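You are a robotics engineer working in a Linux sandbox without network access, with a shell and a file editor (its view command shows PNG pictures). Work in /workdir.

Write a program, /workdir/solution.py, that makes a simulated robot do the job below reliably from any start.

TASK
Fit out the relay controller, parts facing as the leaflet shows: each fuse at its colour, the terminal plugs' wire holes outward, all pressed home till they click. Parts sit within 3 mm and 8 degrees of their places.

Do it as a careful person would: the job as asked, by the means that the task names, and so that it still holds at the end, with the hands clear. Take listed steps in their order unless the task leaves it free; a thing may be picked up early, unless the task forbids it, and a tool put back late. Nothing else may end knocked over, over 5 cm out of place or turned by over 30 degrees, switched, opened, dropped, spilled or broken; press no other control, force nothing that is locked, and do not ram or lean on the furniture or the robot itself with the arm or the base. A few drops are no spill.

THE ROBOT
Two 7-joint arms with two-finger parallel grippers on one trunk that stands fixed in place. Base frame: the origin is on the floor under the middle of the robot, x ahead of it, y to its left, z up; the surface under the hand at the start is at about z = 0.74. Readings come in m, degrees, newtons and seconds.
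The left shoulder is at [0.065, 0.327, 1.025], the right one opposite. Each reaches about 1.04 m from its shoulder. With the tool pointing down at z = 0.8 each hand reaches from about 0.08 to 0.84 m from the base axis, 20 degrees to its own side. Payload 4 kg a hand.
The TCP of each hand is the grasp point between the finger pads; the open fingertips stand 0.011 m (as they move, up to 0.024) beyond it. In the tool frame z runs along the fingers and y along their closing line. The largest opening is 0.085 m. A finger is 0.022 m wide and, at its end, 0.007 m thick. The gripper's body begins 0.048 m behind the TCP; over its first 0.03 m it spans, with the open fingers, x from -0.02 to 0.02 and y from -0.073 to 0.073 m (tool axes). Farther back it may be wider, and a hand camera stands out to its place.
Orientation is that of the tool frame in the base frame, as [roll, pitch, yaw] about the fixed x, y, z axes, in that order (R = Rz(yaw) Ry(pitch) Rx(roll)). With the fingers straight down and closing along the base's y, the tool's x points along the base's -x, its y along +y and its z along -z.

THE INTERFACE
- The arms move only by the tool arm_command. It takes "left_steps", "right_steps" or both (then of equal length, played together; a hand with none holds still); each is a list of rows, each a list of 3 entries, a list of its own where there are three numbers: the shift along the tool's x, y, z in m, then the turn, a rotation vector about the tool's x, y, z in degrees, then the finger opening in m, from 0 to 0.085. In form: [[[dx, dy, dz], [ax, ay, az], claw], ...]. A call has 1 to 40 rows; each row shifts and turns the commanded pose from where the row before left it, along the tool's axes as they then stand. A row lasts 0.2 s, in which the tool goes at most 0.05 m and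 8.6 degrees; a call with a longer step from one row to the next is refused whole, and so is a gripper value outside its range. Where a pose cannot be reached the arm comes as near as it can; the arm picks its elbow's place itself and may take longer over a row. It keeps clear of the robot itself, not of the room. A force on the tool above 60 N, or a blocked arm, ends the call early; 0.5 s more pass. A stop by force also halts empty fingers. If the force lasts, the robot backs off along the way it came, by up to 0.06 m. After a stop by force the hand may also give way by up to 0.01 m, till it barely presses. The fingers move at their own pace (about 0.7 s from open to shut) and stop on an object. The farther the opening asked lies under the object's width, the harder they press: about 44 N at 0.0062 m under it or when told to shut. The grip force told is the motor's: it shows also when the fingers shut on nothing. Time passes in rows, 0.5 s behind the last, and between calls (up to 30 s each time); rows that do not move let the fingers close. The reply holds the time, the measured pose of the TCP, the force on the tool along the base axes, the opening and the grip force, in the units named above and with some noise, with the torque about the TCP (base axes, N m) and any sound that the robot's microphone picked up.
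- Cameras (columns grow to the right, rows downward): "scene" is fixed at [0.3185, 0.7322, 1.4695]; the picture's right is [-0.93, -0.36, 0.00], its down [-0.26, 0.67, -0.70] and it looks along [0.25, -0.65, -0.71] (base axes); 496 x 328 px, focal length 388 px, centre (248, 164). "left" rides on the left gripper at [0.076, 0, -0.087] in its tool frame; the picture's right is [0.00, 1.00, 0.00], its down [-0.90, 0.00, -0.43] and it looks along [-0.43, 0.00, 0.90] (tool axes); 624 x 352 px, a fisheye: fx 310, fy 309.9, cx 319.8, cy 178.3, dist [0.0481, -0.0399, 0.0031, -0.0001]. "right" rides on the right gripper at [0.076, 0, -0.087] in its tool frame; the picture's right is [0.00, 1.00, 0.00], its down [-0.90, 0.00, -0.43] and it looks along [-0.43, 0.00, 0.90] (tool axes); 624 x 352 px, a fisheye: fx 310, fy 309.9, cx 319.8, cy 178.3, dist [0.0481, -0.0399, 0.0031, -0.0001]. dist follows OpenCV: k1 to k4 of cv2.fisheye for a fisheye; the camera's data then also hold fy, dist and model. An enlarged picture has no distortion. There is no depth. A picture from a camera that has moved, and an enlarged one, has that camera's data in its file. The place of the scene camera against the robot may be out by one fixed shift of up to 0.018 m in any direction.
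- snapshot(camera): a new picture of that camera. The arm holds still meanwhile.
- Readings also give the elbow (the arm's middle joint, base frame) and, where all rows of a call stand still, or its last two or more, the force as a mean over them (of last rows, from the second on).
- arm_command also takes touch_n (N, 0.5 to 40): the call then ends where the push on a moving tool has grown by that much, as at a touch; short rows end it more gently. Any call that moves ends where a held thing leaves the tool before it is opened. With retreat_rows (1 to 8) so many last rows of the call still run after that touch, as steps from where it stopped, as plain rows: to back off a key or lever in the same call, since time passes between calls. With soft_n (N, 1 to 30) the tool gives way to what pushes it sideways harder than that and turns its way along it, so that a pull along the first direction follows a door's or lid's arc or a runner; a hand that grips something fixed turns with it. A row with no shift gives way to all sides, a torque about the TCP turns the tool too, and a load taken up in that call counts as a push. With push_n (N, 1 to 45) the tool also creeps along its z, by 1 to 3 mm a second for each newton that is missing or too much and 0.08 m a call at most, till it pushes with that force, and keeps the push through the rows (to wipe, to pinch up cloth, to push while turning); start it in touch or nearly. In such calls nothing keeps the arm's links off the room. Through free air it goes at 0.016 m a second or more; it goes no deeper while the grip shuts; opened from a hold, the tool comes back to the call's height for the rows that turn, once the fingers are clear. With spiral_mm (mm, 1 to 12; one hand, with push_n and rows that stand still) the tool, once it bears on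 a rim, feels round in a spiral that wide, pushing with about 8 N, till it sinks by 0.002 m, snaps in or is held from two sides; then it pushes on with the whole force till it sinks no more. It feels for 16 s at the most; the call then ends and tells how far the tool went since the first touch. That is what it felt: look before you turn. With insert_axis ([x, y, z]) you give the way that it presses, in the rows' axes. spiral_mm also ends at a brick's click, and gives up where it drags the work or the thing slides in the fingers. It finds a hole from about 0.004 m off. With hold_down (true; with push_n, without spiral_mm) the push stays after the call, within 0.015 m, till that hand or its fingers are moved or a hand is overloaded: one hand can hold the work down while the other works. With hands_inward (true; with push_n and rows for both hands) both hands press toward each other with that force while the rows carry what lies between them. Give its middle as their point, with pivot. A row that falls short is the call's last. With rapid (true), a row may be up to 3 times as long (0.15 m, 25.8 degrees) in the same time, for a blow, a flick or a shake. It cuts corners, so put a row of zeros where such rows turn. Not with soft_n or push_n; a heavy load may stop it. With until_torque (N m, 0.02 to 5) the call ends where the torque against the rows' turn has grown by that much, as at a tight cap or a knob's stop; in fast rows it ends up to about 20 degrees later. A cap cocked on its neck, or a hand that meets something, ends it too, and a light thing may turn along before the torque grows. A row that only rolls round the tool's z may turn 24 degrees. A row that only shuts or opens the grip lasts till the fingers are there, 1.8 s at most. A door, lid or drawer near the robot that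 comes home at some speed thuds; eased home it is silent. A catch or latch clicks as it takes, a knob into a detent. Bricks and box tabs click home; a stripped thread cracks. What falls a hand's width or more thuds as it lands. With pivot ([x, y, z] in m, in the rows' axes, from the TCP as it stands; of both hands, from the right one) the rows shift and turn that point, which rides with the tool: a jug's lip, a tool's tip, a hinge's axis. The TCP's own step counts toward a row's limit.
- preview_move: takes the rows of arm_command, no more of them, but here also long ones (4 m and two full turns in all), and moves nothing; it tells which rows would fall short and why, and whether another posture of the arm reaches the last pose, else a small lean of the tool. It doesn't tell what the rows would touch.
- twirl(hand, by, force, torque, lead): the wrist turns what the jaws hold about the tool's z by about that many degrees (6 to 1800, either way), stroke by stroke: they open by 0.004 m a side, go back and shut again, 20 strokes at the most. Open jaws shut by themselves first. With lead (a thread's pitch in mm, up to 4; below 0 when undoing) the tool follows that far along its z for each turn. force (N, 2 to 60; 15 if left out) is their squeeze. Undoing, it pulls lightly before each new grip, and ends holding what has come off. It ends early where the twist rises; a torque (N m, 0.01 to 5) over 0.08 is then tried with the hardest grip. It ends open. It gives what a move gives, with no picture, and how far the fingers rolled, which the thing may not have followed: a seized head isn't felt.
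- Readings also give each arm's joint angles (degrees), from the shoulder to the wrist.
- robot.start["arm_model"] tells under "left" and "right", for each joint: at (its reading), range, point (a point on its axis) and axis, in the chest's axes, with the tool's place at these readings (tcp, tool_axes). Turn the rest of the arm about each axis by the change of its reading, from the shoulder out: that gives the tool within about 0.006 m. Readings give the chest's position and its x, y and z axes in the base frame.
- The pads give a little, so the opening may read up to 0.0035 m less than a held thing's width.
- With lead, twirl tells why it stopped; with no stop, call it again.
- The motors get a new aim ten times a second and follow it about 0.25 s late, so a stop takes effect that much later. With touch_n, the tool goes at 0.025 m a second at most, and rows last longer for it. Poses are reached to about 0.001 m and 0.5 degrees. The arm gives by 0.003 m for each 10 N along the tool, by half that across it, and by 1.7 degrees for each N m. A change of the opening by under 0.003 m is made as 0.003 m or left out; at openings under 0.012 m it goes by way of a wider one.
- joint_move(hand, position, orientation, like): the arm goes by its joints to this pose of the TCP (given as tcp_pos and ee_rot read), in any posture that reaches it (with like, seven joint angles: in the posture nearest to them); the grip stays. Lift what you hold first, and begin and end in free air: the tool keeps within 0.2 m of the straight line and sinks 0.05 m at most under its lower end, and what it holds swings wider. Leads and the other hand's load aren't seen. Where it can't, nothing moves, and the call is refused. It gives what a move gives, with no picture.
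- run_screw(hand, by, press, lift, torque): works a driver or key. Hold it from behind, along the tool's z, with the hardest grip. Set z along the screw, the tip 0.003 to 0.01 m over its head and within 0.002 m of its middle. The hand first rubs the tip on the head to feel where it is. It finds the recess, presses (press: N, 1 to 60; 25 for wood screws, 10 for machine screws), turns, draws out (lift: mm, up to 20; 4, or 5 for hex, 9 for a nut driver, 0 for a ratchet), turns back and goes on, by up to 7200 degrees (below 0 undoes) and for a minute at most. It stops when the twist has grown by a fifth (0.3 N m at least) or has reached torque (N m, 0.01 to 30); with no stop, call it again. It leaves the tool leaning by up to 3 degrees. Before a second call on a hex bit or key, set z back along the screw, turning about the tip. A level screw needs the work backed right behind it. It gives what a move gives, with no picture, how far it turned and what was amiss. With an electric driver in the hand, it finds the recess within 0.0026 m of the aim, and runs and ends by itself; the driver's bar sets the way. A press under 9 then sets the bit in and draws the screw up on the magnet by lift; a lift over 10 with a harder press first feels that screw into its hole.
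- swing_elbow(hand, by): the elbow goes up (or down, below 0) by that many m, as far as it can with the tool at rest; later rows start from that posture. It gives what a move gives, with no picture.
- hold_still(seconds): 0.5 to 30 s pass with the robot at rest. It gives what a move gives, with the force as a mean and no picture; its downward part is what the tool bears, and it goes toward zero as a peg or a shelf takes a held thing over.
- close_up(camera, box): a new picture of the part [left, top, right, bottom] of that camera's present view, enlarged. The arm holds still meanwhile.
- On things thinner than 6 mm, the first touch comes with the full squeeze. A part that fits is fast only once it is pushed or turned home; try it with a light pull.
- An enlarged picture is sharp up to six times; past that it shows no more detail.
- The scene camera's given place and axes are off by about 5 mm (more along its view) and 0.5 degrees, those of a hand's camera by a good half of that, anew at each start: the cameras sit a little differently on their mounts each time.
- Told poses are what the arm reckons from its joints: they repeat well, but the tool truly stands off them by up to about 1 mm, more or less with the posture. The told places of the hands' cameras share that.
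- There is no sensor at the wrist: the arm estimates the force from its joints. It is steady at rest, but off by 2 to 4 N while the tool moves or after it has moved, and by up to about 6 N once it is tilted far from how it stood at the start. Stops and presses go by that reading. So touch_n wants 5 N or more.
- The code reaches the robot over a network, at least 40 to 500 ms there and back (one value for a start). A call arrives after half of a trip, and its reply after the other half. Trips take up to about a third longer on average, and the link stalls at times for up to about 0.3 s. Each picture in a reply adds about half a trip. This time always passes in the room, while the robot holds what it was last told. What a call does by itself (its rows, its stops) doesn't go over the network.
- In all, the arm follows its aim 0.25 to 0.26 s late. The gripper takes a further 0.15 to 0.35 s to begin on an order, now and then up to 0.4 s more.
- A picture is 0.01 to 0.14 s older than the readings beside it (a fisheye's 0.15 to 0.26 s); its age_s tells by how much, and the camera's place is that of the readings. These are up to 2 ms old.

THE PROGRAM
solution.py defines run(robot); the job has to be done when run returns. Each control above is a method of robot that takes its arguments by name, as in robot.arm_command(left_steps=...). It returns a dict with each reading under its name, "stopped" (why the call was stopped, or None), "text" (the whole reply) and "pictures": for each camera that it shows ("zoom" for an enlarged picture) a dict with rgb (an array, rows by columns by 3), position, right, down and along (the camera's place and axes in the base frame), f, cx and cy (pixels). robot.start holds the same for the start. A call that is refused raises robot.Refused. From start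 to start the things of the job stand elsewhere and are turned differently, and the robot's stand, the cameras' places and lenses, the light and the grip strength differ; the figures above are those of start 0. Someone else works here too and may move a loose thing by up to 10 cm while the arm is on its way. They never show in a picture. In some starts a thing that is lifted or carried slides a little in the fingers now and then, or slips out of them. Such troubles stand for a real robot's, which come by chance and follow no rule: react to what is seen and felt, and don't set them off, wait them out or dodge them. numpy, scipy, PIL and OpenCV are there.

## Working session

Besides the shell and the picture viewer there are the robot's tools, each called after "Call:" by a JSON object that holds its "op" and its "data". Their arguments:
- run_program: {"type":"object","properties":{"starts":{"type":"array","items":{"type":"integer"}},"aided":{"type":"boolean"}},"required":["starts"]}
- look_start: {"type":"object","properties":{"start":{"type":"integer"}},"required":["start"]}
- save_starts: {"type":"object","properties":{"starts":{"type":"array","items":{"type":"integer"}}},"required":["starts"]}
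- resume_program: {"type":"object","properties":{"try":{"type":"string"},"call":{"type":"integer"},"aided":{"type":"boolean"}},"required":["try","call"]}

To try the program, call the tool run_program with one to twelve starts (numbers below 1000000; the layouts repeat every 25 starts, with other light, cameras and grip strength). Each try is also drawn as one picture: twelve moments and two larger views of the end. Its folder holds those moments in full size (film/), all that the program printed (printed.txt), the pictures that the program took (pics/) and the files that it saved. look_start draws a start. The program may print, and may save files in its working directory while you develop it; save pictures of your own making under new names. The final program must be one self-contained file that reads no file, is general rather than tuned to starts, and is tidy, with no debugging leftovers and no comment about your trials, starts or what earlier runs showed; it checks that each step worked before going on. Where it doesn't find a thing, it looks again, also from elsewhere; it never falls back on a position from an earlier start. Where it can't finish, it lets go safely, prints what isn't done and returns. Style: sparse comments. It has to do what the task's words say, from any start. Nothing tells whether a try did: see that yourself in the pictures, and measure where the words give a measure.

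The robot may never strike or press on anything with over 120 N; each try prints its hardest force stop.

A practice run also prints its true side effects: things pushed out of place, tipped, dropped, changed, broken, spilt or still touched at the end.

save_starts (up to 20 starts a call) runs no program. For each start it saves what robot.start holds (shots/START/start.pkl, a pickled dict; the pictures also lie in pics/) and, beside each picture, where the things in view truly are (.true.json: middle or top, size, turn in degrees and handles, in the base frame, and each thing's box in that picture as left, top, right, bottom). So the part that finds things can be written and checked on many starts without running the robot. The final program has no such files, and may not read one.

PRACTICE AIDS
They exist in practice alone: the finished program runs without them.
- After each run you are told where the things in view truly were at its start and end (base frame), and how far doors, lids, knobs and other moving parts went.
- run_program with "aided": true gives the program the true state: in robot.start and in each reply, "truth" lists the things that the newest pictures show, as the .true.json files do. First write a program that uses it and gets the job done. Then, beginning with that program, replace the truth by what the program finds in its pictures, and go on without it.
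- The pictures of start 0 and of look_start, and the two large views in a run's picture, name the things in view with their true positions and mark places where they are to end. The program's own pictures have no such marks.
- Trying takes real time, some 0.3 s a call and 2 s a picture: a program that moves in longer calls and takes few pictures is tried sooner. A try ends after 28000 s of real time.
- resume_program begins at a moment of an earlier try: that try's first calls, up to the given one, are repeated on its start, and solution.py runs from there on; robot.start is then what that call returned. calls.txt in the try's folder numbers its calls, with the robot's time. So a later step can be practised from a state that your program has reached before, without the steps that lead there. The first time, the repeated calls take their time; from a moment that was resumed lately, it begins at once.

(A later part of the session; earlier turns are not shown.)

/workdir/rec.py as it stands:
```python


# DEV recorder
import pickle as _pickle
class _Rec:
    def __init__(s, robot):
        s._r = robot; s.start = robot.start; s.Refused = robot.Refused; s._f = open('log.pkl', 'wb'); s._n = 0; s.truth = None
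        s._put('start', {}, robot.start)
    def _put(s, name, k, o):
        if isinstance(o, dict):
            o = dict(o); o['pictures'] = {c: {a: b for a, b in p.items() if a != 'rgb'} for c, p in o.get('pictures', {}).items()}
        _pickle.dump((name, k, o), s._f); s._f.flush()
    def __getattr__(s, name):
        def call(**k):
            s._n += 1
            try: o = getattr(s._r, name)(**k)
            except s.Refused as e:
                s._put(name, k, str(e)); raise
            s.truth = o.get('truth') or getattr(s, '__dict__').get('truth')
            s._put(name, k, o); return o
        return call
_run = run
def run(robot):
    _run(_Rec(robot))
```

```bash
cd /workdir && wc -l src/*.py rec.py && cat src/j_arm.py
```

```text
  103 src/a_head.py
  101 src/b_kin.py
  144 src/c_shapes.py
  120 src/d_things.py
  150 src/e_pictures.py
   43 src/f_hand.py
  114 src/g_find.py
  236 src/h_parts.py
  198 src/i_plan.py
  192 src/j_arm.py
  374 src/k_job.py
   24 rec.py
 1799 total


# ---------------------------------------------------------------- the arms

class Trouble(Exception):
    """A step that did not work."""


class Slipped(Trouble):
    """The part has left the fingers."""


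class Link:
    """The robot and its latest readings."""

    def __init__(self, robot):
        self.robot, self.readings, self.clicks = robot, robot.start, 0

    def __call__(self, control, **arguments):
        try:
            reply = getattr(self.robot, control)(**arguments)
        except self.robot.Refused as refusal:
            raise Trouble(f"{control} was refused: {refusal}") from None
        if "left_tcp_pos" in reply:
            self.readings = reply
        self.clicks += any(sound in str(reply.get("heard")) for sound in ("snap", "click"))
        return reply


# Place in the tool's frame and radius of the balls that enclose the hand.
HAND_BALLS = MM * np.array([(0, 0, 25, 28), (0, 32, 0, 28), (0, -32, 0, 28), (0, 45, -55, 40), (0, -45, -55, 40),
                            (70, 0, -107, 52), (0, 0, -120, 55), (0, 0, -185, 55), (0, 0, -250, 55)])


class Arm:
    def __init__(self, link, side):
        self.link, self.side = link, side
        start, picture = link.readings, link.readings["pictures"][side]
        self.kin = Kinematics(start["arm_model"][side], pose(np.array(start["chest axes"]).T, start["chest position"]))
        self.mount = inv(self.pose) @ camera_pose(picture)
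        self.lens = np.array([[picture["f"], 0, picture["cx"]], [0, picture["fy"], picture["cy"]], [0, 0, 1]]), vec(*picture["dist"])
        self.frame = vec(*picture["rgb"].shape[1::-1])
        self.shift, self.gain = None, np.ones(3)
        self.claw, self.holding = WIDEST, 0.0
        self.rest = pose(downward(), (0.3, 0.47 * self.kin.side, 1.02))
        self.other, self.leaflet = None, None

    @property
    def pose(self):
        readings = self.link.readings
        return pose(Rotation.from_euler("xyz", readings[self.side + "_ee_rot"], degrees=True).as_matrix(), readings[self.side + "_tcp_pos"])

    @property
    def joints(self):
        return vec(*self.link.readings[self.side + "_joint angles"])

    @property
    def opening(self):
        return self.link.readings[self.side + "_gripper_width"]

    def strain(self, T):
        return 0.4 * max(self.kin.cost(T), self.kin.cost(shifted(T, 0.09 * EZ)))

    def checked(self, reply):
        if self.holding and self.opening < min(self.holding - 4 * MM, 3 * MM):
            self.holding = 0.0
            raise Slipped("the part left the fingers")
        return reply

    def command(self, rows, **options):
        return self.checked(self.link("arm_command", **{self.side + "_steps": [[*row, self.claw] for row in rows]}, **options))

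    def grip(self, opening):
        self.claw, self.holding = float(min(opening, WIDEST)), 0.0
        self.command([([0, 0, 0], [0, 0, 0])])

    def line(self, *poses, step=0.025, **options):
        """Goes straight through the poses; tells whether it came to the last one unstopped."""
        rows, A = [], self.pose
        for B in poses:
            count = 1 + int(max(np.array(gap(A, B)) / (step, 7)))
            for i in range(count):
                D = inv(blend(A, B, i / count)) @ blend(A, B, (i + 1) / count)
                rows.append((D[:3, 3].tolist(), np.degrees(rotvec(D[:3, :3])).tolist()))
            A = B
        stopped = any(self.command(rows[i:i + 40], **options)["stopped"] for i in range(0, len(rows), 40))
        return not stopped and np.less(gap(self.pose, A), (4 * MM, 3)).all()

    def slide(self, *poses, **options):
        if not self.line(*poses, **options):
            raise Trouble("the hand did not get there")

    def push(self, force, way=0.035):
        """Goes down until it bears with that force; tells whether it did."""
        return not self.line(shifted(self.pose, -way * EZ), step=1.5 * MM, touch_n=force)

    def balls(self, q):
        T, points, _ = self.kin.chain(q)
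        limb = np.vstack([np.linspace(points[5], points[3], 5), (points[3] + points[1]) / 2])
        return np.vstack([apply(T, HAND_BALLS[:, :3]), limb]), np.r_[HAND_BALLS[:, 3], np.full(len(limb), 0.055)]

    def clearances(self, postures):
        """For each posture, the room to spare over the work, to the back wall, to the other arm and to the leaflet."""
        theirs, their_radii = self.other.balls(self.other.joints)
        rooms = []
        for centres, radii in map(self.balls, postures):
            to_other = np.linalg.norm(centres[:, None] - theirs, axis=2) - their_radii - 0.025
            to_leaflet = self.leaflet.query(centres)[0] - 0.012 if self.leaflet else np.ones(len(radii))
            rooms.append((np.stack([centres[:, 2] - TABLE - 0.055, 1.02 - centres[:, 0], to_other.min(1), to_leaflet]) - radii).min(1))
        return np.array(rooms)

    def routes(self, goal):
        """Lists of postures that lead to the goal, the plainest first."""
        def moved(q, up, back):
            T = self.kin.chain(q)[0]
            return self.kin.refine(shifted(T, up * EZ + back * unit((self.kin.shoulder - T[:3, 3]) * (EX + EY))), q)
        start = self.joints
        yield [goal]
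        for up, back in ((0.07, 0.03), (0.14, 0.08), (0.1, 0.18), (0.25, 0.15)):
            yield [moved((start + goal) / 2, up, back), goal]
            yield [moved(start, up, back), moved(goal, up, back), goal]
            yield [*(moved(q, up, back) for q in np.linspace(start, goal, 4)), goal]
        home = self.kin.solve(pose(downward(), (0.42, 0.25 * self.kin.side, 1.05)), (start + goal) / 2)
        yield [home, goal]
        yield [moved(start, 0.1, 0.06), home, moved(goal, 0.1, 0.06), goal]

    def go(self, T, then=()):
        """Goes through free air to that pose, in a posture from which the poses in 'then' can be followed."""
        goal = self.kin.solve(T, self.joints, then)
        if goal is None:
            raise Trouble("out of reach")
        for route in self.routes(goal):
            if any(q is None for q in route):
                continue
            stops = [self.joints, *route]
            rooms = self.clearances(np.vstack([np.linspace(a, b, 2 + int(np.abs(a - b).max() / 5)) for a, b in zip(stops, route)]))
            if (rooms.min(0) < np.minimum(rooms[[0, -1]].min(0), 0) - 4 * MM).any():
                continue
            try:
                for q in route:
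                    P = T if q is goal else self.kin.chain(q)[0]
                    angles = Rotation.from_matrix(P[:3, :3]).as_euler("xyz", degrees=True)
                    reply = self.link("joint_move", hand=self.side, position=P[:3, 3].tolist(), orientation=angles.tolist(), like=q.tolist())
                    if reply["stopped"]:
                        break
            except Trouble:
                continue
            self.checked(reply)
            if np.less(gap(self.pose, T), (5 * MM, 3)).all():
                return
        raise Trouble("no free way")

    def park(self):
        if gap(self.pose, self.rest)[0] > 0.02:
            self.go(self.rest)

    def close_up(self, box):
        picture = self.link("close_up", camera=self.side, box=[int(b) for b in box])["pictures"]["zoom"]
        tool = camera_pose(picture) @ inv(self.mount)
        view = View(picture, np.zeros(3) if self.shift is None else self.shift, self.gain, [(tool, finger_boxes(self.opening))])
        view.tool = tool
        return view

    def settle(self):
        self.checked(self.link("hold_still", seconds=0.5))

    def look(self, point, field):
        """An enlarged picture about that point, that wide."""
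        self.settle()
        p = apply(inv(self.pose @ self.mount), point)
        uv = cv2.fisheye.projectPoints(p.reshape(1, 1, 3), np.zeros(3), np.zeros(3), *self.lens)[0].ravel()
        half = int(np.clip(field / 2 / np.linalg.norm(p) * self.lens[0][0, 0], 52, (self.frame[1] - 2) / 2))
        uv = np.clip(uv, half, self.frame - 1 - half)
        return self.close_up([*(uv - half), *(uv + half)])

    def tiles(self):
        """Two wide pictures of the table; the first ones also serve to set the camera's place and colours right."""
        shots = []
        for opening in (0.04, WIDEST) if self.shift is None else ():
            self.grip(opening)
            self.settle()
            view = self.close_up([150, 130, 490, 351])
            shots.append((view, view.tool, self.opening))
        if shots:
            self.shift = camera_shift(shots)[0]
        else:
            self.settle()
        views = [self.close_up(box) for box in ([120, 0, 350, 230], [290, 0, 520, 230])]
        if shots:
            gain = PALETTE["mat"][0] / np.median(np.vstack([view.rgb[200::4, ::4].reshape(-1, 3) for view in views]), 0)
            self.gain[:] = gain / gain.mean()
        return views
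```

```bash
cd /workdir && cat src/k_job.py
```

```text
# ---------------------------------------------------------------- the job

def trace(*words):  #DEV
    print(f"{JOB.link.readings['time']:6.1f}", *(np.round(w, 2) if isinstance(w, (float, np.ndarray)) else w for w in words), flush=True)  #DEV


def truth(name, T):  #DEV
    c = apply(T, PARTS[name].shape.middle)  #DEV
    things = [t for t in getattr(JOB.link.robot, "truth", None) or [] if name.split()[0] in t["name"] or name == "plug" and "plug" in t["name"]]  #DEV
    if not things: return ""  #DEV
    t = min(things, key=lambda t: np.linalg.norm(t["centre"] - c))  #DEV
    return f"err {np.round((c - t['centre']) / MM, 1)} tilt {tilt_of(T):.0f}/{t['tilt']} yaw {heading(T[:3, 0]):.0f}/{t['yaw']}"  #DEV


class Thing:
    def __init__(self, name, T, shape=None):
        self.name, self.T, self.kind = name, T, PARTS.get(name)
        self.shape = shape or self.kind.shape
        self.placed, self.tries = False, 0

    @property
    def middle(self):
        return apply(self.T, self.shape.middle)


class Place:
    def __init__(self, name, T):
        self.name, self.T, self.filled = name, T, False


def hover(tool):
    return shifted(tool, 0.03 * EZ - 0.04 * tool[:3, 2])


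class Job:
    SWEEP = (("left", 0.25, ((0.36, 0), (0.55, 0), (0.69, 15))), ("right", -0.44, ((0.36, 0), (0.55, 0), (0.69, 15))),
             ("right", -0.08, ((0.69, 15), (0.55, 0), (0.36, 0))))
    SECOND_SWEEP = (("left", 0.48, ((0.33, 0), (0.52, 0), (0.7, 25))), ("left", 0.1, ((0.7, 25), (0.62, 0), (0.45, 0), (0.3, 0))),
                    ("right", -0.26, ((0.3, 0), (0.45, 0), (0.62, 0), (0.7, 25))), ("right", -0.55, ((0.7, 25), (0.47, 0))))

    def __init__(self, robot):
        self.link = Link(robot)
        self.arms = [Arm(self.link, side) for side in HANDS]
        self.arms[0].other, self.arms[1].other = self.arms[::-1]
        self.board, self.furniture, self.loose, self.places = None, [], [], []
        self.failures = []

    def things(self, but=None):
        fitted = [Thing(place.name, self.board.T @ place.T) for place in self.places if place.filled]
        return [thing for thing in self.furniture + fitted + self.loose if thing is not but]

    def solids(self, but=None):
        return [(thing.T, thing.shape) for thing in self.things(but)]

    def use(self, arm):
        arm.other.park()
        self.arm = arm
        return arm

    # ------------------------------------------------------------ looking

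    def sweep(self, columns):
        views = []
        for side, y, stops in columns:
            for x, lean in stops:
                try:
                    arm = self.use(self.arms[HANDS.index(side)])
                    if arm.claw != WIDEST:
                        arm.grip(WIDEST)
                    arm.go(pose(downward(0, lean), (x, y, TABLE + 0.26)))
                    views += arm.tiles()
                except Trouble as trouble:
                    trace("sweep", side, x, y, trouble)  #DEV
                    continue
        return views

    def find_furniture(self, views):
        ground = ground_map(views, TABLE + BOARD_HEIGHT)
        board = find_board(views, ground)
        if board is None:
            return False
        foot = find_leaflet(views, board)
        self.board = Thing("board", board, BOARD)
        self.furniture = [self.board, *(Thing("rack", *rack) for rack in
                                        find_racks(views, ground, [(board, BOARD), *([] if foot is None else [(foot, LEAFLET_FOOT)])]))]
        if foot is not None:
            self.furniture.append(Thing("leaflet", foot @ LEAFLET_SLOPE, LEAFLET))
            for arm in self.arms:
                arm.leaflet = KDTree(apply(foot @ LEAFLET_SLOPE, LEAFLET.skin(8 * MM)[0]))
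        self.places = self.places or [Place(*place) for place in places(read_labels(views, board))]
        return True

    def missing(self):
        names = [place.name for place in self.places if not place.filled]
        for part in self.loose:
            names.remove(part.name)
        return names

    def find_missing(self, views):
        sights = [Sight(view, self.solids()) for view in views]
        self.loose += [Thing(*found) for found in find_parts(sights, self.missing())]

    def survey(self):
        """Finds everything afresh; looks from more places if something stays unseen."""
        self.loose, views = [], []
        for columns in (self.SWEEP, self.SECOND_SWEEP):
            views += self.sweep(columns)
            if self.find_furniture(views):
                self.find_missing(views)
                trace("survey", len(self.furniture), len(self.loose), "missing", self.missing())  #DEV
                if not self.missing():
                    return

    def search(self, point):
        """Looks for what is missing about that point, then everywhere."""
        for x in (point[0] + 0.02, point[0] - 0.08):
            side = self.arm.side if point[1] * self.arm.kin.side > -0.1 else self.arm.other.side
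            self.find_missing(self.sweep([(side, point[1], [(np.clip(x, 0.3, 0.69), np.clip((x - 0.6) * 150, 0, 25))])]))
            trace("search", self.missing())  #DEV
            if not self.missing():
                return
        self.survey()

    def sight(self, part, field):
        """Looks at the part, and corrects the places of the things about it."""
        things = self.things(part)
        sight = Sight(self.arm.look(part.middle, field), [(thing.T, thing.shape) for thing in things])
        for thing, solid in zip(things, sight.solids):
            if near([solid], part.middle, field / 3):
                thing.T = solid[0]
        return sight

    def locate(self, part, sights):
        guesses = [(0, part.T, bool((part.kind.rests @ part.T[2, :3]).max() > 0.999)), *sights[0].guesses(part.kind, part.middle)]
        score, T = fit_part(part.kind, guesses, sights, part.T if part.placed else None)
        trace(" locate", score, *part.kind.apart(T, part.T) * vec(1000, 1), truth(part.name, T))  #DEV
        if score < 0.95:
            others = [c for c in candidates(sights[:1], [part.name]) if c[0] > score]
            score, _, T = max(others, key=lambda c: c[0], default=(score, None, T))
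            trace(" locate again", score, truth(part.name, T))  #DEV
        if score < 0.75:
            self.loose.remove(part)
            raise Trouble(f"the {part.name} is not where it was")
        part.T = T

    def refit_board(self, views, part, held):
        for view in views:
            view.screens = [view.screens[0], (view.tool @ held, part.shape.boxes)]
        screens = screens_of([solid for solid in near(self.solids(part), self.board.middle, 0.15) if solid[1] not in (BOARD, LEAFLET, *RACKS)])
        T = refine(BOARD, self.board.T, views, level_at(TABLE + BOARD_HEIGHT, 0.15 * MM), (5, 3, 2, 1.2, 0.8, 0.6), screens)
        match = Edges(BOARD, T, views[-1], 0.8 * MM, screens).match()
        trace(" board", match, (T[:3, 3] - self.board.T[:3, 3]) / MM, T[2, 3] / MM, heading(T[:3, 0]))  #DEV
        for view in views:
            view.screens.pop()
        if match < 0.2:
            raise Trouble("the board is not where it was")
        self.board.T = T

    def in_hand(self, part, held, view):
        score, T = fit_held(part.kind, view.tool @ held, view.tool, Sight(view, self.solids(part)))
        D = inv(view.tool) @ T  #DEV
        trace(" held", score, (apply(D, part.shape.middle) - apply(held, part.shape.middle)) / MM, np.degrees(rotvec(D[:3, :3] @ held[:3, :3].T)), truth(part.name, T))  #DEV
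        return inv(view.tool) @ T if score > 0.5 else held

    # ------------------------------------------------------------ handling

    def plan(self, part, place, stay=False):
        present = self.arm.pose[:3, :3]

        def surcharge(arm, R):
            cost = 0.5 * (arm is not self.arm) + stay * 4 * (arm is not self.arm or angle(R.T @ present) > 14)
            return cost + sum(3 for who, T in self.failures if who is arm and angle(R.T @ T[:3, :3]) < 25
                              and np.linalg.norm(T[:3, 3] - part.middle) < 0.05)
        move = plan(part.kind, part.T, place and self.board.T @ place.T, self.solids(part), self.arms, surcharge)
        if move is None:
            raise Trouble(f"no way to grip the {part.name}")
        return move

    def lookout(self, tool):
        """A pose well over the grip and to its side, clear of the leaflet."""
        arm, options = self.arm, []
        for aside in (0.04, -0.04, 0):
            T = shifted(hover(tool), 0.065 * EZ + aside * tool[:3, 1])
            q = arm.kin.solve(T, arm.joints, [hover(tool), tool])
            if q is not None:
                options.append((arm.kin.cost(T) + 2 * (not aside) - 300 * min(arm.clearances([q])[0, 1:].min(), 0), T))
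        if not options:
            raise Trouble("out of reach")
        return min(options, key=lambda option: option[0])[1]

    def approach(self, part, place):
        """Brings a hand over the part, looks twice and gives the move to make; None if another approach suits better."""
        move = self.plan(part, place)
        arm, tool = self.use(move.arm), part.T @ move.grip
        trace(part.name, "->", "seat" if move.goal.seat else f"table {tilt_of(move.goal.T):.0f}", arm.side, part.middle, f"tilt {tilt_of(part.T):.0f} lean {lean_of(tool):.0f}>{lean_of(move.goal.T @ move.grip):.0f} cost {move.cost:.1f}")  #DEV
        self.failures.append((arm, tool))
        if arm.claw != WIDEST:
            arm.grip(WIDEST)
        arm.go(self.lookout(tool), [hover(tool), tool])
        self.failures.pop()
        sights = []
        for field in (0.2, 0.11):
            if sights:
                arm.slide(shifted(hover(tool), 0.055 * EZ), hover(tool))
            sights.insert(0, self.sight(part, field))
            self.locate(part, sights)
            move = self.plan(part, place, stay=True)
            distance, turn = gap(tool, part.T @ move.grip)
            tool = part.T @ move.grip
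            if move.arm is not arm or turn > 25 or distance > 0.03:
                trace(" other plan", distance, turn)  #DEV
                return None
        return move

    def pick(self, part, move):
        """Grips and lifts the part; gives its pose in the tool's frame."""
        arm, tool, tips = self.arm, part.T @ move.grip, part.T @ move.tips
        fits = [s for s in SLACKS if room(tips[:3, :3], tips[:3, 3], np.zeros(1), move.width, s, move.source.cloud)[0] > -1e-4]
        self.failures.append((arm, tool))
        arm.grip(opening_for(move.width, max(fits, default=SLACKS[-1])))
        arm.line(hover(tool))
        for force in (8, 11):
            if arm.line(tool, step=5 * MM, touch_n=force) or gap(arm.pose, tool)[0] < 2 * MM:
                break
        else:
            raise Trouble("the fingers met something on the way")
        off = (arm.pose[:3, 3] - tool[:3, 3]) / MM  #DEV
        opened = arm.claw
        arm.grip(0)
        trace(" gripped", arm.opening / MM, "of", move.width / MM, off, vec(*self.link.readings[arm.side + "_force"]))  #DEV
        if not (3 * MM if move.rough else move.width - 3.5 * MM) < arm.opening < move.width + 2.5 * MM:
            arm.grip(opened)
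            raise Trouble(f"the fingers did not close on the {part.name}")
        arm.holding, held = arm.opening, inv(arm.pose) @ part.T
        held[1, 3] = inv(move.grip)[1, 3]
        held = pose(toward(held[:3, :3] @ move.grip[:3, 1], EY)) @ held
        held[1, 3] -= apply(held, move.grip[:3, 3])[1]
        if not arm.line(shifted(arm.pose, 0.014 * EZ), step=3 * MM, touch_n=15):
            arm.grip(opened)
            raise Trouble(f"the {part.name} does not come away")
        self.failures.pop()
        arm.slide(shifted(tool, 0.095 * EZ))
        return held

    def let_go(self):
        arm = self.arm
        arm.grip(arm.opening + 6 * MM)
        arm.line(hover(arm.pose), step=0.012)

    def put_down(self, part, held, T):
        arm, tool = self.arm, T @ inv(held)
        arm.go(shifted(tool, 0.095 * EZ), [tool])
        if not part.rough:
            held = self.in_hand(part, held, arm.look(apply(arm.pose @ held, part.shape.middle), 0.09))
            tool = T @ inv(held)
        arm.slide(shifted(tool, 0.05 * EZ))
        arm.line(shifted(tool, -0.012 * EZ), step=4 * MM, touch_n=6)
        part.T, part.placed = arm.pose @ held, True
        trace(" down", (arm.pose[:3, 3] - tool[:3, 3]) / MM)  #DEV
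        if arm.pose[2, 3] - tool[2, 3] > 6 * MM:
            raise Trouble("something lies in the way")
        part.T = T
        self.let_go()

    def insert(self, part, held, place, turn):
        """Sets the held part into its socket and pushes; tells whether it clicked."""
        arm, kind, clicks = self.arm, part.kind, self.link.clicks

        def tool(height):
            return shifted(self.board.T @ place.T @ turn @ inv(held), height * EZ)

        def seat():
            return apply(self.board.T, place.T[:3, 3])
        arm.go(tool(0.08), [tool(0)])
        views = [arm.look(seat(), 0.2)]
        self.refit_board(views, part, held)
        held = self.in_hand(part, held, arm.look(apply(arm.pose @ held, part.shape.middle), 0.09))
        arm.slide(tool(0.05), tool(kind.entry + 0.012))
        views.append(arm.look(seat(), 0.12))
        held = self.in_hand(part, held, views[-1])
        self.refit_board(views, part, held)
        arm.slide(tool(kind.entry + 3 * MM), step=0.01)
        arm.push(7)
        height = arm.pose[2, 3] - tool(0)[2, 3]
        trace(" touch", height / MM, (arm.pose[:2, 3] - tool(0)[:2, 3]) / MM, self.link.clicks - clicks)  #DEV
        if height > kind.entry - 2 * MM and self.link.clicks == clicks:
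            reply = arm.command([([0, 0, 0], [0, 0, 0])] * 3, push_n=14, spiral_mm=3, insert_axis=(-arm.pose[2, :3]).tolist())
            trace(" spiral", (arm.pose[:3, 3] - tool(0)[:3, 3]) / MM, self.link.clicks - clicks, reply["stopped"][25:70] if reply["stopped"] else None)  #DEV
        for force in (22, 32):
            if self.link.clicks == clicks and arm.pose[2, 3] - tool(0)[2, 3] < kind.entry - 1.5 * MM:
                arm.push(force, 0.045)
                trace(" push", force, (arm.pose[:3, 3] - tool(0)[:3, 3]) / MM, self.link.clicks - clicks)  #DEV
        if self.link.clicks == clicks and arm.pose[2, 3] - tool(0)[2, 3] > kind.entry - 1.5 * MM:
            raise Trouble(f"the {part.name} does not enter its socket")
        part.T, part.placed = self.board.T @ place.T @ turn, True
        self.let_go()
        return self.link.clicks > clicks

    def rise(self):
        """Lifts the hand clear of the work."""
        arm = self.arm
        if (lack := TABLE + 0.125 - arm.pose[2, 3]) > 0.01:
            arm.line(shifted(arm.pose, lack * EZ))

    def carry(self, part, place):
        """Makes one move with the part toward its place, or with no place aside."""
        part.tries += 1
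        move = self.approach(part, place)
        if move is None:
            return
        part.rough = move.rough
        held = self.pick(part, move)
        if not move.goal.seat:
            self.put_down(part, held, move.goal.T)
        elif self.insert(part, held, place, inv(self.board.T @ place.T) @ move.goal.T):
            sight = self.sight(part, 0.1)
            score, T = fit_part(part.kind, [(0, part.T, True)], [sight])
            trace(" HOME", score, *part.kind.apart(T, part.T) * vec(1000, 1), truth(part.name, part.T))  #DEV
            place.filled = True
            self.loose.remove(part)

    def recover(self, part):
        arm = self.arm
        self.rise()
        if arm.holding:
            spot = free_spots(self.solids(part), arm.pose[:3, 3], 1)[0]
            arm.go(pose(arm.pose[:3, :3], spot + 0.125 * EZ))
            arm.line(shifted(arm.pose, -0.15 * EZ), step=5 * MM, touch_n=7)
            self.let_go()
            self.rise()
            self.loose.remove(part)
        if part not in self.loose:
            self.search(arm.pose[:3, 3])

    def attempt(self, part, place):
        try:
            self.carry(part, place)
        except Trouble as trouble:
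            trace("TROUBLE", trouble)  #DEV
            if isinstance(trouble, Slipped):
                self.loose.remove(part)
            self.recover(part)
        self.rise()

    def on_board(self, part):
        return bool(near([(self.board.T, BOARD)], part.middle, 0.01)) and part.middle[2] > TABLE + BOARD_HEIGHT

    def fill(self, place):
        for _ in range(8):
            mine = [part for part in self.loose if part.name == place.name]
            if place.filled or not mine:
                return
            part = min(mine, key=lambda part: (part.tries // 4, not part.placed, -round(part.T[2, 2]), part.middle[0]))
            strays = [other for other in self.loose if other is not part and self.on_board(other) and other.tries < 4]
            self.attempt(*((strays[0], None) if strays else (part, place)))

    def work(self):
        self.survey()
        for place in self.places:
            self.fill(place)


def run(robot):
    global JOB  #DEV
    job = Job(robot)
    JOB = job  #DEV
    job.work()
    for arm in job.arms:
        arm.park()
    undone = [place.name for place in job.places if not place.filled]
    print("Not fitted: " + ", ".join(undone) if undone else "All parts are fitted.")
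```

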